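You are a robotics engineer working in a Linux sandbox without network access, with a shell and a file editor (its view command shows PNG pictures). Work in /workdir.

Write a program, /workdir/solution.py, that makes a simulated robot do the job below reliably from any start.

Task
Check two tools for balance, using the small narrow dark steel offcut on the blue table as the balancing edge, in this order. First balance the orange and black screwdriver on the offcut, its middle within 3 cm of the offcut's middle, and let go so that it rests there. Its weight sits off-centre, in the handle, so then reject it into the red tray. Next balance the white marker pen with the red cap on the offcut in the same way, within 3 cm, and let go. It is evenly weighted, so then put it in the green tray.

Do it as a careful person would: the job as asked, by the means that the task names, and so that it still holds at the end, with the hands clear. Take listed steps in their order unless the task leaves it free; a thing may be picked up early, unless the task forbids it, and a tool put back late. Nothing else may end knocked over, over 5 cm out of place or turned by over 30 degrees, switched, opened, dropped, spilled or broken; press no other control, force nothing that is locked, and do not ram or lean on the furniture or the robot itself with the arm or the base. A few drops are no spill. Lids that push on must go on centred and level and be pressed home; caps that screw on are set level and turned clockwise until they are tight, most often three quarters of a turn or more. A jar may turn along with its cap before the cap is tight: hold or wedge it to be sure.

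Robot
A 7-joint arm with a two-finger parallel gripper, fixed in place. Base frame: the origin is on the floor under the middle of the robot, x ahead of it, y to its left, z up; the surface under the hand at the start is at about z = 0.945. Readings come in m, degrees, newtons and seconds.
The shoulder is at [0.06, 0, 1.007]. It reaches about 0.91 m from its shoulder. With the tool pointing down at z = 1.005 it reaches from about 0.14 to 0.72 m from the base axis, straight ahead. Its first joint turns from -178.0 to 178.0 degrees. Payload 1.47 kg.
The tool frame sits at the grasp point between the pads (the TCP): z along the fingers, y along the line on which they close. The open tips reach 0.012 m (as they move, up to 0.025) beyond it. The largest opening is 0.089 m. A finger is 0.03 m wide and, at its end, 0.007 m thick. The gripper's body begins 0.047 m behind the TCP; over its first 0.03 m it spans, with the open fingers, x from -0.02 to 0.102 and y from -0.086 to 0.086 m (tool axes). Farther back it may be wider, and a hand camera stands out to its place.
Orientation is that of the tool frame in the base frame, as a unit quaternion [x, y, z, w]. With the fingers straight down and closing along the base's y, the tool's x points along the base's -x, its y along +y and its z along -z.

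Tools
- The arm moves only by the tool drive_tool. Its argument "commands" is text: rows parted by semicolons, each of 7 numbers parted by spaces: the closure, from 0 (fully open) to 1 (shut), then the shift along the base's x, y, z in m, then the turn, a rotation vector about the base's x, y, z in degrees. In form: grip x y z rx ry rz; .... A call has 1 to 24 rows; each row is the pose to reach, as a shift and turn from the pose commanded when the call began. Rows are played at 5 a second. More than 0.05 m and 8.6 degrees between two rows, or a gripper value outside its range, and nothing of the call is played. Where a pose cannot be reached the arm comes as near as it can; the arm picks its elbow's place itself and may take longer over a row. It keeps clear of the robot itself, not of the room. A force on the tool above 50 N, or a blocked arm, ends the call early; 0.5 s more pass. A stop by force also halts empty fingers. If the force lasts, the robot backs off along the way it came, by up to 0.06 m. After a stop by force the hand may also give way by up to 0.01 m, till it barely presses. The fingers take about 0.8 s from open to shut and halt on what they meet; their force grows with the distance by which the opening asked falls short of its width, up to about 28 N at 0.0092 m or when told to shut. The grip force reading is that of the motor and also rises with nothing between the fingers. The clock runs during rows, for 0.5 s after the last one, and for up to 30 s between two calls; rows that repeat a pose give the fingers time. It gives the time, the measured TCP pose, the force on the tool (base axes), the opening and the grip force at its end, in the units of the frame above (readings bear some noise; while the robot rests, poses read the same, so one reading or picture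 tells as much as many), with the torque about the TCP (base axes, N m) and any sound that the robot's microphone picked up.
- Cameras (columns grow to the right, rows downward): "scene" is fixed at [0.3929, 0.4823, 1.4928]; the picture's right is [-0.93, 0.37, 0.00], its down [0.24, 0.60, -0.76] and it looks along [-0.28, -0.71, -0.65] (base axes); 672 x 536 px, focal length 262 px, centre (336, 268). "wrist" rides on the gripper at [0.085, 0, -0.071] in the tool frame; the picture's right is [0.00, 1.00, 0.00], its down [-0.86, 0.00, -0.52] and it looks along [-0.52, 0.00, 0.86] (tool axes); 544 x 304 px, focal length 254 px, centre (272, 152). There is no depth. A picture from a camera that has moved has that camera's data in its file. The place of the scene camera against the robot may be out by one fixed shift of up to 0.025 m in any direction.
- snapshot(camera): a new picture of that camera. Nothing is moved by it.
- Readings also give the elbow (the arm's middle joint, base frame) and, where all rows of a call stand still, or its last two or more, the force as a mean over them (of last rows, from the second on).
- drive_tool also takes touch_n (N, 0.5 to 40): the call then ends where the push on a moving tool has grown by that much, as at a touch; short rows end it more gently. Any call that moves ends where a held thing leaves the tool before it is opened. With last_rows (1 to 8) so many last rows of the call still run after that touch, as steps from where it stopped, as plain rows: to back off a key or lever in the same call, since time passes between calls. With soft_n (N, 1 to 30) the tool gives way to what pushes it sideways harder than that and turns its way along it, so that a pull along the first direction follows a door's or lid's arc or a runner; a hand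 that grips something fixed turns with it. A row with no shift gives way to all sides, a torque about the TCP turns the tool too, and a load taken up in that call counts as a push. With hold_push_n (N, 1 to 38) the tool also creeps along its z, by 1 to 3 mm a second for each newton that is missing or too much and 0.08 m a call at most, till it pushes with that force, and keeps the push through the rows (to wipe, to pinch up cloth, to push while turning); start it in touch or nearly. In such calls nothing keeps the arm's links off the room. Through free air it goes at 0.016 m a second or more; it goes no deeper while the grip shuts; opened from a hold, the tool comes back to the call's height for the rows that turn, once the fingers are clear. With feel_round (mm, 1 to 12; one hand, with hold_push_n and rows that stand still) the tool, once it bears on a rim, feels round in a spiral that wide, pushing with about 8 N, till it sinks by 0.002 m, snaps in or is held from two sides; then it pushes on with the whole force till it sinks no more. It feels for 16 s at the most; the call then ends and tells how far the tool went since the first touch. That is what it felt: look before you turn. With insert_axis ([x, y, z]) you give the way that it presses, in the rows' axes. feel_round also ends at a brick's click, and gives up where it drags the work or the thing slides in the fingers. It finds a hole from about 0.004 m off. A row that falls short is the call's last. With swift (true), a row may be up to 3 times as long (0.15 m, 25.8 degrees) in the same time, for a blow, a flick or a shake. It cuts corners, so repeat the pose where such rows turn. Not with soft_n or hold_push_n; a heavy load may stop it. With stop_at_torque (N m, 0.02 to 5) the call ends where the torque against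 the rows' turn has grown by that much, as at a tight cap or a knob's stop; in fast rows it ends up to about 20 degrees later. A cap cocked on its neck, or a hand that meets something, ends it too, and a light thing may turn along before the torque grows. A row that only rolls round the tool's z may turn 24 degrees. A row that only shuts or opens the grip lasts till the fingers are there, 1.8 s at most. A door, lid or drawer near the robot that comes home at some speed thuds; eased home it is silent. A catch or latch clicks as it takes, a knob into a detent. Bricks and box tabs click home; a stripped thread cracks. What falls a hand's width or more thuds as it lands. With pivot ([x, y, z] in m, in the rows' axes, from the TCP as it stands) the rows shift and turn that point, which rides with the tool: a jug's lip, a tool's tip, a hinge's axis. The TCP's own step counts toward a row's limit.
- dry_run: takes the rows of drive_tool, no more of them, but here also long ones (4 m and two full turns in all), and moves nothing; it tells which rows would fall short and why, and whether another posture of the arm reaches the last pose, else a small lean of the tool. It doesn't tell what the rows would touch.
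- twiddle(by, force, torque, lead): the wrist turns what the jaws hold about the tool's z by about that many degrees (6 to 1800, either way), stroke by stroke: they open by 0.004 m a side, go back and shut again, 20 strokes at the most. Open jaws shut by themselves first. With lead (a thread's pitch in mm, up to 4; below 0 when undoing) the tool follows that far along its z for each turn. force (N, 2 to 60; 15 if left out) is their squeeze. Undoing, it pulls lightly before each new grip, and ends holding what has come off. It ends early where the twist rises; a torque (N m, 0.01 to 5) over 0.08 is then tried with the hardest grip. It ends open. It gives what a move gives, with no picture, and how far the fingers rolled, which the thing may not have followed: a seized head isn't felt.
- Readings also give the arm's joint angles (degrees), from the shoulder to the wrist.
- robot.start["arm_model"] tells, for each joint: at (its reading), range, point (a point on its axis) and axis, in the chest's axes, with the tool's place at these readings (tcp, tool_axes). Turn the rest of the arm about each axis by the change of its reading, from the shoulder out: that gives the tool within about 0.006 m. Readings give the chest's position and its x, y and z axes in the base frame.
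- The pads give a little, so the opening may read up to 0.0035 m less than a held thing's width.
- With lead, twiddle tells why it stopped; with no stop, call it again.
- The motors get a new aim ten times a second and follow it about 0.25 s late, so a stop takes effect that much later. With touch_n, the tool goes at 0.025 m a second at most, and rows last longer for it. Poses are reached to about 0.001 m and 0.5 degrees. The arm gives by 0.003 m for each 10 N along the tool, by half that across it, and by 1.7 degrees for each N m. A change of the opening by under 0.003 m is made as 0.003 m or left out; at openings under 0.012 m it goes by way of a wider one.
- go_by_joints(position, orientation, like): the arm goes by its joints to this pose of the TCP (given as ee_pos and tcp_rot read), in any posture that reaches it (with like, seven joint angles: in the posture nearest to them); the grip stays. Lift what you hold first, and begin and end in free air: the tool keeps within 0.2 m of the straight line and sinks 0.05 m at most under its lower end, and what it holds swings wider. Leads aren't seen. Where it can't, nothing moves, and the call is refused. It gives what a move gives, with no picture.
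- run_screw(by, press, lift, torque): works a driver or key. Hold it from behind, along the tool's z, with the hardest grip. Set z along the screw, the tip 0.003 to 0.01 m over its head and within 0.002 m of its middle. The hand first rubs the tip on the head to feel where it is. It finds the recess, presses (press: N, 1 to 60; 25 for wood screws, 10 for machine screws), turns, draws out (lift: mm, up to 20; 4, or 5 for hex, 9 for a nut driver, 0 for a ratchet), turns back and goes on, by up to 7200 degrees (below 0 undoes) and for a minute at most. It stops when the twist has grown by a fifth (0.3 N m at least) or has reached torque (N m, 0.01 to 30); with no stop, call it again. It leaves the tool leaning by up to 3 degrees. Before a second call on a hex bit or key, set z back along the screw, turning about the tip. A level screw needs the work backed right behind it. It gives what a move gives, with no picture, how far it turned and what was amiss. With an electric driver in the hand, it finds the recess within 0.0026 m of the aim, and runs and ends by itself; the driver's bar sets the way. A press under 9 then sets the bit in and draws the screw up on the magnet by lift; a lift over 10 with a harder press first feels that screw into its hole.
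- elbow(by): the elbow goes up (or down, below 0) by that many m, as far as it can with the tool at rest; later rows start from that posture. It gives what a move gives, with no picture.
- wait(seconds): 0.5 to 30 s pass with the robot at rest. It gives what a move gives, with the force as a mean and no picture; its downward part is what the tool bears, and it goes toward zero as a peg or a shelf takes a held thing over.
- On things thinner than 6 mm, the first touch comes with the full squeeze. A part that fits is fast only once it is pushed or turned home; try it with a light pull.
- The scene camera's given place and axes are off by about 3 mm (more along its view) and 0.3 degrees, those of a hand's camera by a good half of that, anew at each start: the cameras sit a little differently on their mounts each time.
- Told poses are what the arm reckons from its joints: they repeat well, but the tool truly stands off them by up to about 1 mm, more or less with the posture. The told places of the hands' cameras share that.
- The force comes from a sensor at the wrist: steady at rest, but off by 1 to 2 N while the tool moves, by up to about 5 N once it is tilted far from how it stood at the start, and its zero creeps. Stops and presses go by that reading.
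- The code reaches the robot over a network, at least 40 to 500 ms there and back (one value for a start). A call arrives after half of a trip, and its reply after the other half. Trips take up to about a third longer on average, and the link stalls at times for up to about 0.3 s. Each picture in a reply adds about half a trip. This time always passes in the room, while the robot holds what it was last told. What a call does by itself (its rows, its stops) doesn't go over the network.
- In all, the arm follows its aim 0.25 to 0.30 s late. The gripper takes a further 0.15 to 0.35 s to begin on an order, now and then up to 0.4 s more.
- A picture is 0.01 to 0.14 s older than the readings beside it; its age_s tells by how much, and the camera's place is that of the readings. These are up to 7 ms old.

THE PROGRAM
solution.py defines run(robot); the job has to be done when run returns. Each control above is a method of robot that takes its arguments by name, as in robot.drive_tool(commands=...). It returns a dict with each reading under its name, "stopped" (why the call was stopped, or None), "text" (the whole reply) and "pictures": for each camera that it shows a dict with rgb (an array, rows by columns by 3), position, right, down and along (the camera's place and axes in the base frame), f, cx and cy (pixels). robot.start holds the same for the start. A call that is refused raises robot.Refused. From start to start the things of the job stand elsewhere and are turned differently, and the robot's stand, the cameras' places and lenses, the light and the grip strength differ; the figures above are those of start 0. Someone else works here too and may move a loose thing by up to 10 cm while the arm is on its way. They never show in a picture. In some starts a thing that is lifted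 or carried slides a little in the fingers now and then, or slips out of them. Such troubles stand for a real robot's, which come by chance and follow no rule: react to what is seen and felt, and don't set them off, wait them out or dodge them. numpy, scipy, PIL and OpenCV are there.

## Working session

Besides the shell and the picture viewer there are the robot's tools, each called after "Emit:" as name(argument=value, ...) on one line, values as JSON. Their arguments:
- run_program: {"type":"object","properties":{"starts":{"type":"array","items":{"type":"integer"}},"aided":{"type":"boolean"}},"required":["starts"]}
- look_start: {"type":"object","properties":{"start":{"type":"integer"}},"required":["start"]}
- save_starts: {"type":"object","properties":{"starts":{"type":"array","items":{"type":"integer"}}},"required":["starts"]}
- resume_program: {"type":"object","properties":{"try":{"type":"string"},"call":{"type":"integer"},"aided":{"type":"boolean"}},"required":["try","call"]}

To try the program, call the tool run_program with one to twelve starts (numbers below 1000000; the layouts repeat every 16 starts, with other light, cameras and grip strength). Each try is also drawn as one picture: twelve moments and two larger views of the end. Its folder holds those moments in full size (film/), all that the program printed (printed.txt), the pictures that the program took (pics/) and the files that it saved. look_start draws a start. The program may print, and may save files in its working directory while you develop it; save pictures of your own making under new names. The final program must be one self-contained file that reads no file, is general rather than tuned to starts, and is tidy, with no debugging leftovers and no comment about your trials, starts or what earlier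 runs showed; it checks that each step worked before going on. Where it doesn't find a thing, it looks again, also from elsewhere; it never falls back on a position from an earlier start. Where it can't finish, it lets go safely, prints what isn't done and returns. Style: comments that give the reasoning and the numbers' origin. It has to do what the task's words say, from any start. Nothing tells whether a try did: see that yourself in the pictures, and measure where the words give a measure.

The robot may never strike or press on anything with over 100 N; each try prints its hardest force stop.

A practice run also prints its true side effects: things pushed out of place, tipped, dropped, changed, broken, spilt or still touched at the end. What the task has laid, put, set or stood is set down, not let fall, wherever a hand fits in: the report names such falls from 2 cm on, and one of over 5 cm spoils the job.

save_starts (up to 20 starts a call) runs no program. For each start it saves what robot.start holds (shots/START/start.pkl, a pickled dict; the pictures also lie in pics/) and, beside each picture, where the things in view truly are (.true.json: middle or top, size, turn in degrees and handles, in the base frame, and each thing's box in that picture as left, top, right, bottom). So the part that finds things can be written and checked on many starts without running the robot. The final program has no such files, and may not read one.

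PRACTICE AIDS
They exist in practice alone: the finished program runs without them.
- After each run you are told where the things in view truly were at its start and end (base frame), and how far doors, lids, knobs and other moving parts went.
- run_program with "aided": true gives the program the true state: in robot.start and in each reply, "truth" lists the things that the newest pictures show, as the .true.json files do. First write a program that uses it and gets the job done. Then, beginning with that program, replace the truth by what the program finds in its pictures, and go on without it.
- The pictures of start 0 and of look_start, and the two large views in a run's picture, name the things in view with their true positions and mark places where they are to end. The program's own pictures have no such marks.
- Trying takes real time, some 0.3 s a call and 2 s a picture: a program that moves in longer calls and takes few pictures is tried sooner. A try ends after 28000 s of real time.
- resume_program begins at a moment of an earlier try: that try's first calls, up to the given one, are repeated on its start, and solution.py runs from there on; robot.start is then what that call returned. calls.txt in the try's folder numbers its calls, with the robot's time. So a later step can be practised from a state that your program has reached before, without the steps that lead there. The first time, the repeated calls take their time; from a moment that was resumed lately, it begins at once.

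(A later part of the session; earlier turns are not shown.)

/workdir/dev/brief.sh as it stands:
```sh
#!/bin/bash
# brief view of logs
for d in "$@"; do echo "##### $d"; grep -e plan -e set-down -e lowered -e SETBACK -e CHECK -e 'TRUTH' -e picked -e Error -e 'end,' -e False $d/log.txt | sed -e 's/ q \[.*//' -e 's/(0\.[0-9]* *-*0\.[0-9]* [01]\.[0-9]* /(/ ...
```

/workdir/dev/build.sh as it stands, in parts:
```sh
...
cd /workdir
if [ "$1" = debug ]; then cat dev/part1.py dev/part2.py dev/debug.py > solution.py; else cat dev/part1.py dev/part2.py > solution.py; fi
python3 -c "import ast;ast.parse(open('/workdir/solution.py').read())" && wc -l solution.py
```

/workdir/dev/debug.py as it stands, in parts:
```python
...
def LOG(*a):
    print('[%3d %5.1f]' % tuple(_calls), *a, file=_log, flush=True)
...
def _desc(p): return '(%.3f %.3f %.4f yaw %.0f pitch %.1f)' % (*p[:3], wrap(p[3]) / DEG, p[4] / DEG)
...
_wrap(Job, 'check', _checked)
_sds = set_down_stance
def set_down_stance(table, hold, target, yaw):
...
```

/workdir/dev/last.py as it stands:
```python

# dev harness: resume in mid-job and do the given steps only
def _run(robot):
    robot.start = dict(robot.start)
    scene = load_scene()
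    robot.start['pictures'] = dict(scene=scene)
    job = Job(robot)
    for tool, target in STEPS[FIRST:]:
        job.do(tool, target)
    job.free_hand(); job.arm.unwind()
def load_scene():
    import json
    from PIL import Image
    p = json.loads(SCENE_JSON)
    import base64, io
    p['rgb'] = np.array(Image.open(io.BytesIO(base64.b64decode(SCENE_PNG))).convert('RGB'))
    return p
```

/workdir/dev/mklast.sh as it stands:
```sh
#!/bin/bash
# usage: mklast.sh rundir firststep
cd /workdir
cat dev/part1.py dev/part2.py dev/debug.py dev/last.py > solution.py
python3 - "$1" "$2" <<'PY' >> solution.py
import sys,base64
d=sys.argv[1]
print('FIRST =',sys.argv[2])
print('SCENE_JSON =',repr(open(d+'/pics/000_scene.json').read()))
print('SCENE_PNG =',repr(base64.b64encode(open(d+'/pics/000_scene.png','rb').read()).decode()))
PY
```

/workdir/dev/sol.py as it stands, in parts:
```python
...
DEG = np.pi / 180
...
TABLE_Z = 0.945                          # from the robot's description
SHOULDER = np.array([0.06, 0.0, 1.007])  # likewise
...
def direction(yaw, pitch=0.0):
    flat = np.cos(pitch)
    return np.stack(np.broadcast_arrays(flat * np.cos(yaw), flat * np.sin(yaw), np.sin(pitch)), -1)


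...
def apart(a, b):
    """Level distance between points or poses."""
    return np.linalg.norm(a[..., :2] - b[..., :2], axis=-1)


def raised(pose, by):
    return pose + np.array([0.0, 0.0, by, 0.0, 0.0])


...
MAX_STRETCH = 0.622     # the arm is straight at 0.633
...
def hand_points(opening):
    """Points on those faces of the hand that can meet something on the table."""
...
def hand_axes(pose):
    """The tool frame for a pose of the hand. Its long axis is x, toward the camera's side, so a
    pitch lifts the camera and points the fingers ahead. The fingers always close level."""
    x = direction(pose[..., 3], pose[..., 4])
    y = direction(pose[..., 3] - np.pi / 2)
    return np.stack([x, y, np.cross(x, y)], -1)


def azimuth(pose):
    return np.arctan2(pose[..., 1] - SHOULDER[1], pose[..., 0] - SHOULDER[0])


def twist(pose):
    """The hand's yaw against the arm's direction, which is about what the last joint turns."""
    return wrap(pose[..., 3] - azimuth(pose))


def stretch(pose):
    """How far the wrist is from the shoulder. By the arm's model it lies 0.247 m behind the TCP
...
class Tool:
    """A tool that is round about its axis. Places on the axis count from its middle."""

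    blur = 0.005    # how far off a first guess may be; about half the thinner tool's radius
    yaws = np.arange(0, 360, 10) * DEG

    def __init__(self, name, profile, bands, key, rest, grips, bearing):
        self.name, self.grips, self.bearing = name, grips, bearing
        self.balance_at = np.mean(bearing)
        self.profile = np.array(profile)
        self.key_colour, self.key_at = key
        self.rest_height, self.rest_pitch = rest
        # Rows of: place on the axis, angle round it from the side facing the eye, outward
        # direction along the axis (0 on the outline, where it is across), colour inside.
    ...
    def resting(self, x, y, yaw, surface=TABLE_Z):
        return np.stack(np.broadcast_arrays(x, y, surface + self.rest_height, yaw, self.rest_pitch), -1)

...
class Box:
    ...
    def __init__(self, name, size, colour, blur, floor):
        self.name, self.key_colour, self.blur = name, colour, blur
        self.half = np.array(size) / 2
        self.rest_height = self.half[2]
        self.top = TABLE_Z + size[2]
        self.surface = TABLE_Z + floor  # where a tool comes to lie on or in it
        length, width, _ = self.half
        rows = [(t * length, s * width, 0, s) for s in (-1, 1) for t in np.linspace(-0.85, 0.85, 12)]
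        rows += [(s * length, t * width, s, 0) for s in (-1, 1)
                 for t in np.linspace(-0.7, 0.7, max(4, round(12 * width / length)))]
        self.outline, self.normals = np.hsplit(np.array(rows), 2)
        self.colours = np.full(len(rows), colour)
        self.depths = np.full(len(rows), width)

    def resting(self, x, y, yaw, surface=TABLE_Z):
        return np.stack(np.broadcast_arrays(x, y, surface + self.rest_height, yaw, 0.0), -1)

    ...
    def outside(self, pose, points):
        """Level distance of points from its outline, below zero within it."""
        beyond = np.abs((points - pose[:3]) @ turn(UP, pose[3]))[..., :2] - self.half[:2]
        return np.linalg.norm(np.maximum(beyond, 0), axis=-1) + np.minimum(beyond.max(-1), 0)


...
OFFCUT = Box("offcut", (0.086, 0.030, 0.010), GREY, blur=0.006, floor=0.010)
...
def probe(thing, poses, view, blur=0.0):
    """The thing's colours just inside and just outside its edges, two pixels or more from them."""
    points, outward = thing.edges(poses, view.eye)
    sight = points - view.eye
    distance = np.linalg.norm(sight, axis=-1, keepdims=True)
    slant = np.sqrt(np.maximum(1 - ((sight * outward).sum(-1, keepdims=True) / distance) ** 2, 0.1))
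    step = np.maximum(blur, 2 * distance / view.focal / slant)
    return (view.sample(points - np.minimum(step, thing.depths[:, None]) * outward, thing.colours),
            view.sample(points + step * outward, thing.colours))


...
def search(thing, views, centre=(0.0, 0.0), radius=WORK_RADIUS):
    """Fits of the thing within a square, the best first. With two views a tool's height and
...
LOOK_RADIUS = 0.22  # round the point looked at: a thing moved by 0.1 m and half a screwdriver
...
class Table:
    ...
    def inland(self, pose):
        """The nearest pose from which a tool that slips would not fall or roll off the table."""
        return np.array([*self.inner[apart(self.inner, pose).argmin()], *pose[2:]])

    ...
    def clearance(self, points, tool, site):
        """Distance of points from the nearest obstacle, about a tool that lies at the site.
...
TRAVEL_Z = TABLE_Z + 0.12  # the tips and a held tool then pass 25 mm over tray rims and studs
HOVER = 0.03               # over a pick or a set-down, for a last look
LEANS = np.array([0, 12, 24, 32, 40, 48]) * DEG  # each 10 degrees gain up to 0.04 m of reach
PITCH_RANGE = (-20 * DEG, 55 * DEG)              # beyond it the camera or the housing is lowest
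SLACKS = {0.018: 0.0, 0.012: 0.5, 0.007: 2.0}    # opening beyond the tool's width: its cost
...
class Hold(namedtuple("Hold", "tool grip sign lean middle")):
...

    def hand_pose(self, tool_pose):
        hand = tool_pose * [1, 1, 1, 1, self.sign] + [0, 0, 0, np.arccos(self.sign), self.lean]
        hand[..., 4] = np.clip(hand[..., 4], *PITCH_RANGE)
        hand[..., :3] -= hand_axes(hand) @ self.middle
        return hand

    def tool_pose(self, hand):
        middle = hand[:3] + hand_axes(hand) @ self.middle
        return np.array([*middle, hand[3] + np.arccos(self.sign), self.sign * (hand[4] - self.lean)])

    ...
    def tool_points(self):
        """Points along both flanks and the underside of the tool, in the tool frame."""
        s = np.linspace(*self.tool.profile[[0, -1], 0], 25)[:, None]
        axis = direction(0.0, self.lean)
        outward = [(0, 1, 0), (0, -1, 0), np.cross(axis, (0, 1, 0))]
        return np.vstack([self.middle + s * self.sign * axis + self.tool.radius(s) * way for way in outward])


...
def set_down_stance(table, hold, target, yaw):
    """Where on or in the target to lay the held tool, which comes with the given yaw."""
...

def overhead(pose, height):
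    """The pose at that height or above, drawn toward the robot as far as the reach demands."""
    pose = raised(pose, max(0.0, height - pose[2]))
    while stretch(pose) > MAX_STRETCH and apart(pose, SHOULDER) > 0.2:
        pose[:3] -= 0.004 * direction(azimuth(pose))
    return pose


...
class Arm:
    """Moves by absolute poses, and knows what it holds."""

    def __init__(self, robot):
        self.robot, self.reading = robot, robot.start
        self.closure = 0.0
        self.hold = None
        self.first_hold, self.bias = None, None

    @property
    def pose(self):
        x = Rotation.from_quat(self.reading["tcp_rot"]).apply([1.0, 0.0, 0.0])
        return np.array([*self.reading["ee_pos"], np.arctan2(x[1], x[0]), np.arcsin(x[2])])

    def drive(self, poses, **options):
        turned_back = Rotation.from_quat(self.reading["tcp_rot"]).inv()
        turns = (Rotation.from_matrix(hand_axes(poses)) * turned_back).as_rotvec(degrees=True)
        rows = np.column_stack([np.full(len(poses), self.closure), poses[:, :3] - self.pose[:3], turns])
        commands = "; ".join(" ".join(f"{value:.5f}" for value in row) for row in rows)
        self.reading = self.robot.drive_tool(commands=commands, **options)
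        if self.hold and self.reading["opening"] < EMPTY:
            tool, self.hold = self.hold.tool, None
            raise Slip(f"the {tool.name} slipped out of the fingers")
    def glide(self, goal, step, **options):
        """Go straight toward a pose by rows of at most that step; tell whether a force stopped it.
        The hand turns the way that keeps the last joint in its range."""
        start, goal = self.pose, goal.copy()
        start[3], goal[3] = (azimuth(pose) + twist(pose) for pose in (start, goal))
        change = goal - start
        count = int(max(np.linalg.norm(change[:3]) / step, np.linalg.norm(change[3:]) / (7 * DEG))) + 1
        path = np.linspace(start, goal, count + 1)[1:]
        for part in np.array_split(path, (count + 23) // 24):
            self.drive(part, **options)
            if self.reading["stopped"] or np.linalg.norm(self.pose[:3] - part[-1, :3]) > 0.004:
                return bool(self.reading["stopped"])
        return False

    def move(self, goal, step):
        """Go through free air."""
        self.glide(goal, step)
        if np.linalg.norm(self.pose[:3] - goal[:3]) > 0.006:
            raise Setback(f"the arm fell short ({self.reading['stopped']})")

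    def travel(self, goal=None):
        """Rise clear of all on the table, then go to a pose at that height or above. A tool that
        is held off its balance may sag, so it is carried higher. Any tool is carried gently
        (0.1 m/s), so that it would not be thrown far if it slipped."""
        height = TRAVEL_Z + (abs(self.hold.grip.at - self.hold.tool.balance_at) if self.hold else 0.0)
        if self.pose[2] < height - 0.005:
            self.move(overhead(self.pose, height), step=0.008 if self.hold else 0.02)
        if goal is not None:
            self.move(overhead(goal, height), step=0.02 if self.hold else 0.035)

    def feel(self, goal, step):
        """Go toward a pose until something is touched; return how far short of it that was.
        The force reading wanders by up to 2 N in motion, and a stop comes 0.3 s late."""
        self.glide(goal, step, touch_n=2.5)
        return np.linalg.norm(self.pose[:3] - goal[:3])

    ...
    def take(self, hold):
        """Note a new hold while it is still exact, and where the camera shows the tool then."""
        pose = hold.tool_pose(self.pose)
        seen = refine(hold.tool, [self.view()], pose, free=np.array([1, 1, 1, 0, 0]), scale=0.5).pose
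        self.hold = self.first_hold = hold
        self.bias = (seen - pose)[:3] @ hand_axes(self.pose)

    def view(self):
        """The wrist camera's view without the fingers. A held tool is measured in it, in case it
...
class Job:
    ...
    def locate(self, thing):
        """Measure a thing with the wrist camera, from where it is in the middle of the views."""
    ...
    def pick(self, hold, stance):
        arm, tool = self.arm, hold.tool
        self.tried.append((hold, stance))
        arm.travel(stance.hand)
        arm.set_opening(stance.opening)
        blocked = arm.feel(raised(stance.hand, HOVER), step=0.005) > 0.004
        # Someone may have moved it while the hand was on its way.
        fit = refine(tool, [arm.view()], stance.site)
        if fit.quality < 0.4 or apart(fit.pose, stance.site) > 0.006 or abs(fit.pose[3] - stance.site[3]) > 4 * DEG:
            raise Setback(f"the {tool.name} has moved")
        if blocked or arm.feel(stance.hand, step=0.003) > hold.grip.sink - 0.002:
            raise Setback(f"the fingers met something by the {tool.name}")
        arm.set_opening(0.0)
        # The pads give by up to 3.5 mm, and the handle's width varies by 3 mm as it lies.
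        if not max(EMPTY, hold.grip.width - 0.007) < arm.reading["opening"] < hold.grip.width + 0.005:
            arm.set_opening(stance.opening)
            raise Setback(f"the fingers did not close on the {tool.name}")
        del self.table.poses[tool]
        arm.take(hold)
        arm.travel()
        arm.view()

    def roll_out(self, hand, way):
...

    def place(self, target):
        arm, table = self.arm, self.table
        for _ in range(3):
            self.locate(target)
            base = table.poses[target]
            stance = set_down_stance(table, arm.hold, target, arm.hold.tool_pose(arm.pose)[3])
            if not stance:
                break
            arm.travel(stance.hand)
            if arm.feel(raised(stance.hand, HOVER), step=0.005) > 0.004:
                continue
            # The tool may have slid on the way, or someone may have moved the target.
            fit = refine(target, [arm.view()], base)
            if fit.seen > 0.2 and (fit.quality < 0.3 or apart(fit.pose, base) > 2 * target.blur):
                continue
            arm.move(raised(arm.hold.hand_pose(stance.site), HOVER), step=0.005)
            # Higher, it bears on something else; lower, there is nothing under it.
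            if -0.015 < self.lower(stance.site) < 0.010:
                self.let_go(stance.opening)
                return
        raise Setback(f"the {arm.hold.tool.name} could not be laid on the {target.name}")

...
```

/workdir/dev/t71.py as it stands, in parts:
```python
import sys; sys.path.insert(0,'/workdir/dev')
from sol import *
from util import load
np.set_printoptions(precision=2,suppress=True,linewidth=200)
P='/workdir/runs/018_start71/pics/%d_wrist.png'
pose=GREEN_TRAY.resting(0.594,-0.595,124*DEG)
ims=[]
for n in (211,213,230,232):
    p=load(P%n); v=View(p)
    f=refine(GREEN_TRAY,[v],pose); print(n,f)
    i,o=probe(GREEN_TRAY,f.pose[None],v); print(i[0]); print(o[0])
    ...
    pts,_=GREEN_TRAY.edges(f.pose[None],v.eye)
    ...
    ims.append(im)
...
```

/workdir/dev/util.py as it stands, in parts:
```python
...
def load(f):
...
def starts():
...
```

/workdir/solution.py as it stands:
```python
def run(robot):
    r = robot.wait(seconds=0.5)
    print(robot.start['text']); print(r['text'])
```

Emit:
resume_program(try="018_start51", call=245)

```text
start 51: the program ran to its end; ended at 426 s after 1 calls; force stops 0; side effects: marker is still touched; marker pen was let fall 5 cm into its place; picture: runs/025_start51/film.png
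truly, at the start (base frame, m): cross screwdriver middle [0.584, -0.151, 0.96], turned -135.0 degrees; steel offcut middle [0.636, 0.027, 0.95], turned -7.0 degrees; red scrap tray middle [0.269, -0.339, 0.975], turned -135.0 degrees; marker pen middle [0.466, -0.101, 0.954], turned -135.0 degrees; green finished work tray middle [0.504, -0.585, 0.965], turned -107.0 degrees; flange nut middle [0.634, -0.322, 0.99], turned -135.0 degrees
truly, at the end (base frame, m): cross screwdriver middle [0.266, -0.341, 0.964], turned 175.0 degrees; steel offcut middle [0.636, 0.027, 0.95], turned -7.0 degrees; red scrap tray middle [0.269, -0.339, 0.975], turned -135.0 degrees; marker pen middle [0.502, -0.586, 0.982], turned 123.0 degrees; green finished work tray middle [0.504, -0.585, 0.965], turned -107.0 degrees
taken
t: 425.7
ee_pos: [0.5043, -0.5861, 1.0098]
tcp_rot: [0.86, -0.465, 0.182, 0.102]
force: [0.2, 0.2, 0.5]
mean force: [0.18, 0.16, 0.43]
torque: [0.02, 0.05, -0.01]
opening: 0.0168
grasp_force: 27.5
joint angles: [-49.7, 36.0, -3.9, 68.4, 0.2, 51.7, 4.3]
elbow: [0.1959, -0.1659, 1.213]
chest position: [-0.0, 0.0001, 1.007]
chest axes: [[1.0, 0.0, 0.0], [0.0, 1.0, 0.0], [0.0, 0.0, 1.0]]
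```

Emit:
resume_program(try="018_start51", call=250)

```text
start 51: the program ran to its end; ended at 436 s after 1 calls; force stops 0; side effects: marker pen was let fall 5 cm into its place; picture: runs/026_start51/film.png
truly, at the start (base frame, m): cross screwdriver middle [0.584, -0.151, 0.96], turned -135.0 degrees; steel offcut middle [0.636, 0.027, 0.95], turned -7.0 degrees; red scrap tray middle [0.269, -0.339, 0.975], turned -135.0 degrees; marker pen middle [0.466, -0.101, 0.954], turned -135.0 degrees; green finished work tray middle [0.504, -0.585, 0.965], turned -107.0 degrees; flange nut middle [0.634, -0.322, 0.99], turned -135.0 degrees
truly, at the end (base frame, m): cross screwdriver middle [0.266, -0.341, 0.964], turned 175.0 degrees; steel offcut middle [0.636, 0.027, 0.95], turned -7.0 degrees; red scrap tray middle [0.269, -0.339, 0.975], turned -135.0 degrees; marker pen middle [0.503, -0.585, 0.957], turned 123.0 degrees; green finished work tray middle [0.504, -0.585, 0.965], turned -107.0 degrees
t: 434.8
ee_pos: [0.5048, -0.5847, 1.0151]
tcp_rot: [0.862, -0.462, 0.184, 0.098]
force: [0.2, 0.3, 0.1]
torque: [-0.02, 0.04, -0.02]
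opening: 0.0356
grasp_force: 0.1
joint angles: [-49.9, 35.8, -3.8, 67.7, 1.0, 52.5, 3.5]
elbow: [0.195, -0.1661, 1.2142]
joints allow a turn about the tool's z of: [190.0, -190.0]
chest position: [-0.0, 0.0001, 1.007]
chest axes: [[1.0, 0.0, 0.0], [0.0, 1.0, 0.0], [0.0, 0.0, 1.0]]
t: 436.2
ee_pos: [0.5048, -0.5848, 1.0148]
tcp_rot: [0.862, -0.462, 0.184, 0.098]
force: [0.2, 0.3, 0.1]
mean force: [0.15, 0.32, 0.18]
torque: [-0.02, 0.03, -0.01]
opening: 0.0356
grasp_force: 0.1
joint angles: [-49.9, 35.8, -3.8, 67.7, 1.0, 52.5, 3.5]
elbow: [0.195, -0.1661, 1.2142]
chest position: [-0.0, 0.0001, 1.007]
chest axes: [[1.0, 0.0, 0.0], [0.0, 1.0, 0.0], [0.0, 0.0, 1.0]]
```

Emit:
resume_program(try="018_start51", call=243)

```text
start 51: the program ran to its end; ended at 423 s after 1 calls; force stops 0; side effects: marker is still touched; marker pen was let fall 5 cm into its place; picture: runs/027_start51/film.png
truly, at the start (base frame, m): cross screwdriver middle [0.584, -0.151, 0.96], turned -135.0 degrees; steel offcut middle [0.636, 0.027, 0.95], turned -7.0 degrees; red scrap tray middle [0.269, -0.339, 0.975], turned -135.0 degrees; marker pen middle [0.466, -0.101, 0.954], turned -135.0 degrees; green finished work tray middle [0.504, -0.585, 0.965], turned -107.0 degrees; flange nut middle [0.634, -0.322, 0.99], turned -135.0 degrees
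truly, at the end (base frame, m): cross screwdriver middle [0.266, -0.341, 0.964], turned 175.0 degrees; steel offcut middle [0.636, 0.027, 0.95], turned -7.0 degrees; red scrap tray middle [0.269, -0.339, 0.975], turned -135.0 degrees; marker pen middle [0.503, -0.584, 1.039], turned 124.0 degrees; green finished work tray middle [0.504, -0.585, 0.965], turned -107.0 degrees
t: 421.3
ee_pos: [0.5052, -0.5842, 1.0641]
tcp_rot: [0.862, -0.462, 0.184, 0.098]
force: [0.0, 0.3, -0.2]
torque: [-0.02, -0.01, 0.0]
opening: 0.0168
grasp_force: 27.7
joint angles: [-50.3, 36.6, -3.3, 58.4, 0.6, 61.0, 3.6]
elbow: [0.196, -0.1691, 1.2112]
joints allow a turn about the tool's z of: [180.0, -190.0]
chest position: [-0.0, 0.0001, 1.007]
chest axes: [[1.0, 0.0, 0.0], [0.0, 1.0, 0.0], [0.0, 0.0, 1.0]]
t: 422.5
ee_pos: [0.505, -0.5843, 1.0642]
tcp_rot: [0.862, -0.462, 0.184, 0.098]
force: [0.0, 0.3, 0.0]
mean force: [-0.01, 0.27, 0.04]
torque: [-0.02, 0.02, 0.0]
opening: 0.0168
grasp_force: 27.4
joint angles: [-50.4, 36.6, -3.3, 58.4, 0.6, 61.0, 3.6]
elbow: [0.196, -0.1691, 1.2112]
chest position: [-0.0, 0.0001, 1.007]
chest axes: [[1.0, 0.0, 0.0], [0.0, 1.0, 0.0], [0.0, 0.0, 1.0]]
```

```bash
cd /workdir; dev/mklast.sh runs/018_start51 3
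```

```text
(no output)
```

Emit:
resume_program(try="018_start51", call=217, aided=true)

```text
start 51: the program ran to its end; ended at 466 s after 47 calls; force stops 0; side effects: marker pen was let fall 5 cm into its place; picture: runs/028_start51/film.png
truly, at the start (base frame, m): cross screwdriver middle [0.584, -0.151, 0.96], turned -135.0 degrees; steel offcut middle [0.636, 0.027, 0.95], turned -7.0 degrees; red scrap tray middle [0.269, -0.339, 0.975], turned -135.0 degrees; marker pen middle [0.466, -0.101, 0.954], turned -135.0 degrees; green finished work tray middle [0.504, -0.585, 0.965], turned -107.0 degrees; flange nut middle [0.634, -0.322, 0.99], turned -135.0 degrees
truly, at the end (base frame, m): cross screwdriver middle [0.266, -0.341, 0.964], turned 175.0 degrees; red scrap tray middle [0.269, -0.339, 0.975], turned -135.0 degrees; marker pen middle [0.503, -0.584, 0.957], turned 123.0 degrees; green finished work tray middle [0.504, -0.585, 0.965], turned -107.0 degrees; flange nut middle [0.634, -0.322, 0.99], turned -135.0 degrees; flange nut middle [0.704, -0.393, 0.99], turned -135.0 degrees; clamp bar middle [0.767, -0.19, 0.978], turned -135.0 degrees
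```

```bash
cd /workdir; cat $(ls -d runs/*_start51 | tail -1)/log.txt | cut -c1-170
```

```text
[  1 393.4] === transfer marker pen -> green tray
[  7 400.3]   look red tray [ 0.275 -0.343  0.975] 0.33 True q [-52 -17 -11  98  -2  86  -4]
[  7 400.3] located red tray (0.269 -0.341 0.9750 yaw 45 pitch 0.0) err along 1.0 lat 1.3 z 0.0 yaw 0.4 (tilt 0.0)
[ 11 406.6]   look green tray [ 0.509 -0.586  0.965] 0.33 True q [-40  20 -10  67   2  62   4]
[ 11 406.6] located green tray (0.505 -0.586 0.9650 yaw 73 pitch 0.0) err along 0.4 lat 1.4 z 0.0 yaw 0.1 (tilt 0.0)
[ 15 411.7]   look marker pen [ 0.504 -0.589  0.954] 0.22 True q [-52  19  -7  88   8  43 -10]
[ 15 411.7] located marker pen (0.503 -0.589 0.9569 yaw 122 pitch -0.6) err along -2.5 lat -1.3 z -0.1 yaw 0.3 (tilt 162.0)
[ 15 411.7] plan grip 0.000 sign -1 lean 24 cost 0.9 open 0.0360 (0.503 -0.589 0.9811 yaw -58 pitch 24.0) gap 47.2
[ 24 427.6]   TRUE middle [-10.874   0.813  20.763] foot/top [1.03, 1.054]
[ 24 427.6]   held: middle [-8.624 -0.    21.616] lean 24.0 open 0.0168 err along -2.4 lat -0.8 z 0.2 yaw 0.1 (tilt 161.0)
[ 24 427.6] picked; opening 0.0168 force 28.0 q [-48  37  -9  58   4  61   3]
[ 27 430.4]   TRUE middle [-11.325   1.129  21.444] foot/top [1.05, 1.075]
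[ 27 430.4]   held: middle [-8.624  0.    21.616] lean 24.0 open 0.0168 err along -2.5 lat -1.1 z 0.9 yaw -0.0 (tilt 161.0)
[ 29 432.8]   TRUE middle [-11.125   1.152  20.657] foot/top [1.049, 1.074]
[ 29 432.8]   held: middle [-8.624 -0.    21.616] lean 24.0 open 0.0168 err along -2.7 lat -1.2 z 0.1 yaw 0.2 (tilt 161.0)
[ 29 432.8]   look green tray [ 0.505 -0.586  0.965] 0.22 True q [-39  30  -9  66   0  61  11]
[ 29 432.8] located green tray (0.505 -0.586 0.9650 yaw 73 pitch 0.0) err along 0.4 lat 1.3 z 0.0 yaw 0.4 (tilt 0.0)
[ 29 432.8] set-down cost 0.2 open 0.0360 rel 50 off 0.0 gap 47.9
[ 32 439.1]   TRUE middle [-11.11    1.998  20.777] foot/top [0.975, 1.0]
[ 32 439.1]   held: middle [-8.624  0.    21.616] lean 24.0 open 0.0168 err along -2.6 lat -2.0 z 0.2 yaw 0.6 (tilt 161.0)
[ 35 445.8]   stop: stopped in row 13: the force on the tool changed by as much as was ask z 0.9805 F [0.3, 0.1, 1.1]
[ 35 445.8] lowered: -0.6 mm high (0.505 -0.586 0.9578 yaw 123 pitch 0.0) q [-46  37  -9  72   4  48   2]
[ 44 459.3]   look marker pen [ 0.505 -0.585  0.954] 0.22 True q [-41  18  -8  90   1  41   4]
[ 44 459.3] located marker pen (0.505 -0.585 0.9567 yaw 123 pitch -0.5) err along -2.1 lat -1.5 z -0.3 yaw 0.3 (tilt 162.0)
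[ 44 459.3] CHECK ok marker pen green tray est off 0.7 true off 1.4 z 0.9570 tilt 162.0
[ 47 465.9] end, cpu 16
```

```bash
cd /workdir; grep -B2 'TRUTH moved' runs/01[0-3]*/log.txt runs/00*/log.txt 2>/dev/null | cut -c1-170 | sed -e 's/ q \[.*//' | head -80; for d in runs/018_*; do echo $d; grep 'located \(red\|green\|offcut\)' $d/log.txt | awk '{k=$0; sub(/.*located /,"",k); sub(/ yaw.*/,"",k); print k}' | python3 -c "
import sys,re
last={}
for l in sys.stdin:
    n,p=l.strip().split(' ('); p=[float(x) for x in p.split()]
    if n in last and max(abs(a-b) for a,b in zip(p,last[n]))>0.008: print('   ',n,last[n],p)
    last[n]=p
"; done
```

```text
runs/010_start10/log.txt-[176 271.9]   TRUE middle [-40.915   0.095  54.855] foot/top [0.969, 1.073]
runs/010_start10/log.txt-[176 271.9]   held: middle [-35.    0.   18.9] lean 0.0 open 0.0172 err along -5.9 lat 0.1 z 36.0 yaw -1.4 (tilt 42.0)
runs/010_start10/log.txt:[177 271.9] TRUTH moved red tray [-0.055  0.029  0.     0.192]
--
runs/010_start10/log.txt-[182 279.1]   TRUE middle [-23.045   2.267  68.201] foot/top [0.943, 1.076]
runs/010_start10/log.txt-[182 279.1]   held: middle [-35.    0.   18.9] lean 0.0 open 0.0176 err along 11.4 lat -4.1 z 49.3 yaw -9.2 (tilt 67.0)
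runs/010_start10/log.txt:[183 279.1] TRUTH moved offcut [-0.055  0.013  0.     1.134]
--
runs/010_start10/log.txt-[191 291.2]   TRUE middle [-41.879  -1.209  54.41 ] foot/top [0.968, 1.075]
runs/010_start10/log.txt-[191 291.2]   held: middle [-35.    0.   18.9] lean 0.0 open 0.0168 err along -7.0 lat 1.3 z 35.5 yaw -0.4 (tilt 43.0)
runs/010_start10/log.txt:[192 291.2] TRUTH moved red tray [-0.046  0.018  0.     0.122]
--
runs/011_start10/log.txt-[ 38  72.5]   stop: stopped in row 10: the force on the tool changed by as much as was ask z 0.9846 F [0.1, 0.1, 0.4]
runs/011_start10/log.txt-[ 38  72.5] lowered: 1.2 mm high (0.380 -0.409 0.9678 yaw 59 pitch -3.0)
runs/011_start10/log.txt:[ 39  72.5] TRUTH moved red tray [-0.002  0.002  0.     0.   ]
runs/018_start51
runs/018_start54
runs/018_start55
runs/018_start58
    red tray [0.258, -0.326, 0.975] [0.25, -0.334, 0.975]
runs/018_start59
runs/018_start61
    green tray [0.465, -0.56, 0.965] [0.453, -0.552, 0.965]
runs/018_start64
runs/018_start65
runs/018_start68
runs/018_start71
    red tray [0.332, -0.362, 0.975] [0.321, -0.365, 0.975]
runs/018_start74
runs/018_start75
```

```bash
cd /workdir; python3 - <<'EOF'
import glob,re,numpy as np
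rows=[]
for d in sorted(glob.glob('runs/01[238]_*')):
    L=open(d+'/log.txt').read().split('\n'); out=[]
    for k,l in enumerate(L):
        m=re.search(r'CHECK ok (screwdriver|marker pen) (offcut|red tray|green tray)',l)
        if m:
            n=re.search(r'\(\S+ \S+ (\S+) yaw \S+ pitch (\S+)\)',L[k-1])
            z0=0.945+(0.0128 if m[1]=='screwdriver' else 0.0088)+(0.010 if m[2]=='offcut' else 0.004)
            out.append(((float(n[1])-z0)*1e3, float(n[2])-(-3 if m[1]=='screwdriver' else 0)))
    print(d[5:], ' '.join('%5.1f'%o[0] for o in out),' | ',' '.join('%5.1f'%o[1] for o in out)); rows.append([o[0] for o in out])
r=np.array(rows); print(r.mean(0),r.std(0))
EOF
```

```text
012_start11   0.0  -0.6   0.8   0.7  |   -0.8  -1.5  -0.8  -0.8
012_start12   2.1   0.1   3.3   2.9  |   -0.4  -2.4  -0.4  -0.1
012_start16   1.9   0.6   2.2   2.6  |   -0.8  -1.2  -0.0  -0.1
012_start19  -2.2  -3.7  -2.3  -0.7  |   -0.3  -2.1  -0.1  -0.1
012_start2  -0.7  -0.7  -0.4   0.4  |   -0.5  -0.3   0.1  -0.0
012_start20  -1.3  -3.0  -1.1   0.2  |    0.6  -1.0  -0.3   0.2
012_start22  -0.3  -1.3   0.4   0.9  |   -0.8  -1.4   0.1  -0.1
012_start26   1.4   1.6   2.6   2.3  |   -1.1  -1.8   0.5  -0.2
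013_start16   1.4   1.0   1.7   2.6  |   -0.8  -2.1  -0.2  -0.2
013_start20  -0.5  -2.8  -1.3   0.5  |    0.4  -1.8  -0.3   0.4
013_start31   2.6   1.1   2.2   2.7  |   -0.4  -1.4  -0.1  -0.2
013_start37  -2.5  -3.9  -2.3  -2.5  |   -0.7  -1.6  -0.1  -0.3
013_start40  -0.6  -0.9  -1.1   0.5  |    0.2   0.1  -0.8  -0.0
013_start41  -3.7  -3.5  -3.2  -1.3  |   -0.5  -1.6  -0.2  -0.5
013_start44   2.4   0.7   2.9   2.9  |   -1.0  -1.7  -0.3  -0.3
013_start46  -0.3  -1.0   0.2  -0.5  |    0.1  -1.1   0.2   0.2
013_start49   2.1   0.6   2.5   2.5  |   -0.6  -2.0  -0.1  -0.4
013_start50  -0.8  -1.4   1.0   2.2  |   -0.7  -1.4   0.2   0.1
018_start51  -1.5  -2.6  -1.6  -1.4  |   -1.0  -1.4  -1.0  -0.6
018_start54  -2.3  -3.6  -1.3   0.3  |   -1.0  -2.1   0.2   0.1
018_start55  -1.7  -2.4  -0.5   0.9  |   -0.8  -1.7  -0.7  -0.1
018_start58   1.7   0.7   0.9   1.7  |    1.2  -0.3   0.4   0.6
018_start59   1.4   0.5   1.5   1.8  |   -0.6  -1.9  -0.0   0.1
018_start61  -0.1   1.1   0.5   0.3  |   -0.9   0.0   0.4   0.2
018_start64   2.0   1.2   3.1   3.1  |   -0.3  -2.0   0.4  -0.3
018_start65  -1.5  -1.5   0.0  -0.5  |   -0.5  -1.0  -0.0  -0.3
018_start68   1.3   0.4   1.5   2.6  |   -0.8  -1.7  -0.4  -0.0
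018_start71   7.7   6.2   6.9   8.1  |   -0.9  -1.9  -0.5   0.1
018_start74   1.0   0.2   1.8   2.2  |    0.1  -0.4   0.5  -0.1
018_start75   3.0   0.3   2.6   3.3  |   -0.4  -1.9   0.7   0.7
[ 0.4        -0.55333333  0.78333333  1.37666667] [2.1983327  2.08929547 2.08711656 1.9568143 ]
```

```bash
cd /workdir; cp dev/part1.py dev/part1_v3.py; cp dev/part2.py dev/part2_v3.py; python3 - <<'EOF'
import sys; sys.path.insert(0,'dev')
from util import *
for s in starts()[:16]:
    T=s['truth']; g=np.array(T['green finished work tray']['centre'][:2]); r=np.array(T['red scrap tray']['centre'][:2])
    import json
    th=json.load(open(f"shots/{s['n']}/pics/000_scene.true.json"))['things']
    hi=[(t['name'],np.linalg.norm(np.array(t['centre'][:2])-g)) for t in th if t['name'] in('flange nut','clamp bar','jig bolt')]
    print(s['n'],'green-red %.3f'%np.linalg.norm(g-r), 'nearest tall', min(hi,key=lambda h:h[1]) if hi else None, 'yaws',T['green finished work tray']['yaw'],T['red scrap tray']['yaw'])
EOF
```

```text
0 green-red 0.347 nearest tall ('flange nut', np.float64(0.279256154811313)) yaws -92.0 29.0
1 green-red 0.304 nearest tall ('flange nut', np.float64(0.25225780463644726)) yaws -39.0 33.0
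2 green-red 0.341 nearest tall ('flange nut', np.float64(0.27347029089098507)) yaws -33.0 -36.0
3 green-red 0.340 nearest tall ('flange nut', np.float64(0.2933751864081214)) yaws -107.0 -135.0
4 green-red 0.424 nearest tall None yaws 153.0 -49.0
5 green-red 0.322 nearest tall None yaws -77.0 158.0
7 green-red 0.356 nearest tall None yaws 124.0 -150.0
8 green-red 0.330 nearest tall ('flange nut', np.float64(0.25973062969160954)) yaws -32.0 -44.0
9 green-red 0.328 nearest tall ('flange nut', np.float64(0.25092827660508893)) yaws 151.0 40.0
10 green-red 0.383 nearest tall ('flange nut', np.float64(0.2643785165250762)) yaws -134.0 -135.0
11 green-red 0.283 nearest tall ('flange nut', np.float64(0.3004862725649876)) yaws 51.0 -135.0
12 green-red 0.335 nearest tall None yaws 136.0 -132.0
13 green-red 0.315 nearest tall ('flange nut', np.float64(0.29320641193534625)) yaws -39.0 -52.0
14 green-red 0.371 nearest tall ('flange nut', np.float64(0.2802231253840411)) yaws -131.0 -138.0
15 green-red 0.387 nearest tall None yaws -100.0 -130.0
16 green-red 0.347 nearest tall ('flange nut', np.float64(0.3080292193932257)) yaws -92.0 29.0
```

```bash
cd /workdir; python3 - <<'EOF'
import re
p=open('dev/part1.py').read()
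def rep(s,a,b):
    assert s.count(a)==1,(a,s.count(a)); return s.replace(a,b)
p=rep(p,'''    blur = 0.005    # how far off a first guess may be; about half the thinner tool's radius
''','''    blur = 0.005    # how far off a first guess may be; about half the thinner tool's radius
    slop = 0.0      # how far off its outline may seem at the best pose
''')
p=rep(p,'''        self.top = TABLE_Z + size[2]
''','''        self.slop = 0.04 * size[1]  # a camera 8 mm out along its view shows it that much too wide
        self.top = TABLE_Z + size[2]
''')
p=rep(p,'''    step = np.maximum(blur, 2 * distance / view.focal / slant)''','''    step = np.maximum(max(blur, thing.slop), 2 * distance / view.focal / slant)''')
open('dev/part1.py','w').write(p)

p=open('dev/part2.py').read()
p=rep(p,'''HOVER = 0.03               # over a pick or a set-down, for a last look
''','''HOVER = 0.03               # over a pick or a set-down, for a last look
RIM_GAP = 0.012            # under a tool that crosses a tray's rim; twice what it may have slid unseen
''')
p=rep(p,'''    def hand_pose(self, tool_pose):''','''    @property
    def sag(self):
        """How much lower a tool that is held off its balance may come to hang."""
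        return abs(self.grip.at - self.tool.balance_at)

    def hand_pose(self, tool_pose):''')
p=rep(p,'''def overhead(pose, height):
    """The pose at that height or above, drawn toward the robot as far as the reach demands."""
    pose = raised(pose, max(0.0, height - pose[2]))
    while stretch(pose) > MAX_STRETCH and apart(pose, SHOULDER) > 0.2:
        pose[:3] -= 0.004 * direction(azimuth(pose))
    return pose
''','''def overhead(pose, height=0.0):
    """The pose at that height or above, drawn toward the robot as far as the reach demands."""
    pose = raised(pose, max(0.0, height - pose[2]))
    while stretch(pose) > MAX_STRETCH and apart(pose, SHOULDER) > 0.2:
        pose[:3] -= 0.004 * direction(azimuth(pose))
    return pose


def line(start, goal, step):
    """The hand's poses on a straight way, ends included, at most that step and 7 degrees apart.
    It turns the way that keeps the last joint in its range."""
    start, goal = start.copy(), goal.copy()
    start[3], goal[3] = (azimuth(pose) + twist(pose) for pose in (start, goal))
    change = goal - start
    count = int(max(np.linalg.norm(change[:3]) / step, np.linalg.norm(change[3:]) / (7 * DEG))) + 1
    return np.linspace(start, goal, count + 1)


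def plan_entry(table, hold, hand, over, tray):
    """Where, on its way to a pose over a tray, the held tool can come down to that pose's height.
    That is as early as all that is taller than the tray stays 25 mm off, but within the map."""
    end = hold.hand_pose(over)
    way = line(np.array([*hand[:2], end[2], *hand[3:]]), end, 0.01)[::-1]
    body = np.vstack([hand_points(hold.grip.width), hold.tool_points()])
    on_rim = hold.tool.resting(*over[[0, 1, 3]], tray.top)
    for entry, earlier in zip(way, way[1:]):
        gap = table.clearance(earlier[:3] + body @ hand_axes(earlier).T, hold.tool, on_rim).min()
        if gap < 0.025 or apart(earlier, table.poses[tray]) > LOOK_RADIUS - 0.07:
            return hold.tool_pose(entry)
    return hold.tool_pose(way[-1])
''')
p=rep(p,'''        """Go straight toward a pose by rows of at most that step; tell whether a force stopped it.
        The hand turns the way that keeps the last joint in its range."""
        start, goal = self.pose, goal.copy()
        start[3], goal[3] = (azimuth(pose) + twist(pose) for pose in (start, goal))
        change = goal - start
        count = int(max(np.linalg.norm(change[:3]) / step, np.linalg.norm(change[3:]) / (7 * DEG))) + 1
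        path = np.linspace(start, goal, count + 1)[1:]
        for part in np.array_split(path, (count + 23) // 24):
            self.drive(part, **options)
            if self.reading["stopped"] or np.linalg.norm(self.pose[:3] - part[-1, :3]) > 0.004:
                return bool(self.reading["stopped"])
        return False
''','''        """Go straight toward a pose by rows of at most that step, until stopped or out of reach."""
        path = line(self.pose, goal, step)[1:]
        for part in np.array_split(path, (len(path) + 23) // 24):
            self.drive(part, **options)
            if self.reading["stopped"] or np.linalg.norm(self.pose[:3] - part[-1, :3]) > 0.004:
                break
''')
p=rep(p,'''        """Rise clear of all on the table, then go to a pose at that height or above. A tool that
        is held off its balance may sag, so it is carried higher. Any tool is carried gently
        (0.1 m/s), so that it would not be thrown far if it slipped."""
        height = TRAVEL_Z + (abs(self.hold.grip.at - self.hold.tool.balance_at) if self.hold else 0.0)
''','''        """Rise clear of all on the table, then go to a pose at that height or above. A tool is
        carried gently (0.1 m/s), so that it would not be thrown far if it slipped."""
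        height = TRAVEL_Z + (self.hold.sag if self.hold else 0.0)
''')
p=rep(p,'''        arm.take(hold)
        arm.travel()
        arm.view()
''','''        arm.take(hold)
        arm.move(raised(stance.hand, HOVER), step=0.008)
        arm.view()
''')
p=rep(p,'''    def place(self, target):
        arm, table = self.arm, self.table
        for _ in range(3):
            self.locate(target)
            base = table.poses[target]
            stance = set_down_stance(table, arm.hold, target, arm.hold.tool_pose(arm.pose)[3])
            if not stance:
                break
            arm.travel(stance.hand)
            if arm.feel(raised(stance.hand, HOVER), step=0.005) > 0.004:
                continue
''','''    def skim(self, site, tray):
        """Bring the held tool over its site in a tray, as low as the rim allows, so that it would
        not fall far if it slipped. Tell whether the way down was free."""
        arm = self.arm
        over = raised(site, tray.top - tray.surface + RIM_GAP + arm.hold.sag)
        entry = plan_entry(self.table, arm.hold, arm.pose, over, tray)
        if apart(entry, arm.hold.tool_pose(arm.pose)) > 0.005:
            arm.travel(self.table.inland(arm.pose))
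            arm.travel(arm.hold.hand_pose(entry))
            arm.view()
        if arm.feel(overhead(arm.hold.hand_pose(entry)), step=0.005) > 0.004:
            return False
        arm.move(overhead(arm.hold.hand_pose(over)), step=0.02)
        return True

    def place(self, target):
        arm, table = self.arm, self.table
        for again in range(3):
            # The narrow offcut is always measured anew; a tray only if it is not where it was.
            if again or target is OFFCUT:
                self.locate(target)
            base = table.poses[target]
            stance = set_down_stance(table, arm.hold, target, arm.hold.tool_pose(arm.pose)[3])
            if not stance:
                break
            if target is OFFCUT:
                arm.travel(stance.hand)
            elif not self.skim(stance.site, target):
                continue
            if arm.feel(raised(arm.hold.hand_pose(stance.site), HOVER), step=0.005) > 0.004:
                continue
''')
open('dev/part2.py','w').write(p)

p=open('dev/debug.py').read()
p=rep(p,'''_sds = set_down_stance''','''_pe = plan_entry
def plan_entry(table, hold, hand, over, tray):
    e = _pe(table, hold, hand, over, tray)
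    LOG('entry', _desc(e), 'from site %.0f from centre %.0f' % (1e3 * apart(e, over), 1e3 * apart(e, table.poses[tray])), 'outside %.0f' % (1e3 * tray.outside(table.poses[tray], e[:3])))
    return e
_sds = set_down_stance''')
open('dev/debug.py','w').write(p)
EOF
sed -i 's/-e lowered/-e lowered -e entry/' dev/brief.sh
cat dev/part1.py dev/part2.py > dev/sol.py; python3 dev/t71.py | grep Fit; ls dev; dev/build.sh debug
```

```text
211 Fit(pose=array([ 0.6 , -0.6 ,  0.96,  2.17,  0.  ]), quality=np.float64(0.758380178747506), seen=np.float64(0.6590909090909091))
213 Fit(pose=array([ 0.6 , -0.6 ,  0.96,  2.15,  0.  ]), quality=np.float64(0.8893657922744751), seen=np.float64(0.6363636363636364))
230 Fit(pose=array([ 0.59, -0.59,  0.96,  2.16,  0.  ]), quality=np.float64(0.8571101937975203), seen=np.float64(0.6363636363636364))
232 Fit(pose=array([ 0.59, -0.59,  0.96,  2.15,  0.  ]), quality=np.float64(0.8214233858244759), seen=np.float64(0.6363636363636364))
brief.sh
build.sh
debug.py
head.py
held.py
last.py
layouts.py
mklast.sh
mont.py
part1.py
part1_v3.py
part2.py
part2_v3.py
sol.py
sum.py
t71.py
test1.py
test2.py
test3.py
test4.py
test5.py
test6.py
test7.py
test8.py
util.py
wall.py
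1201 solution.py
```

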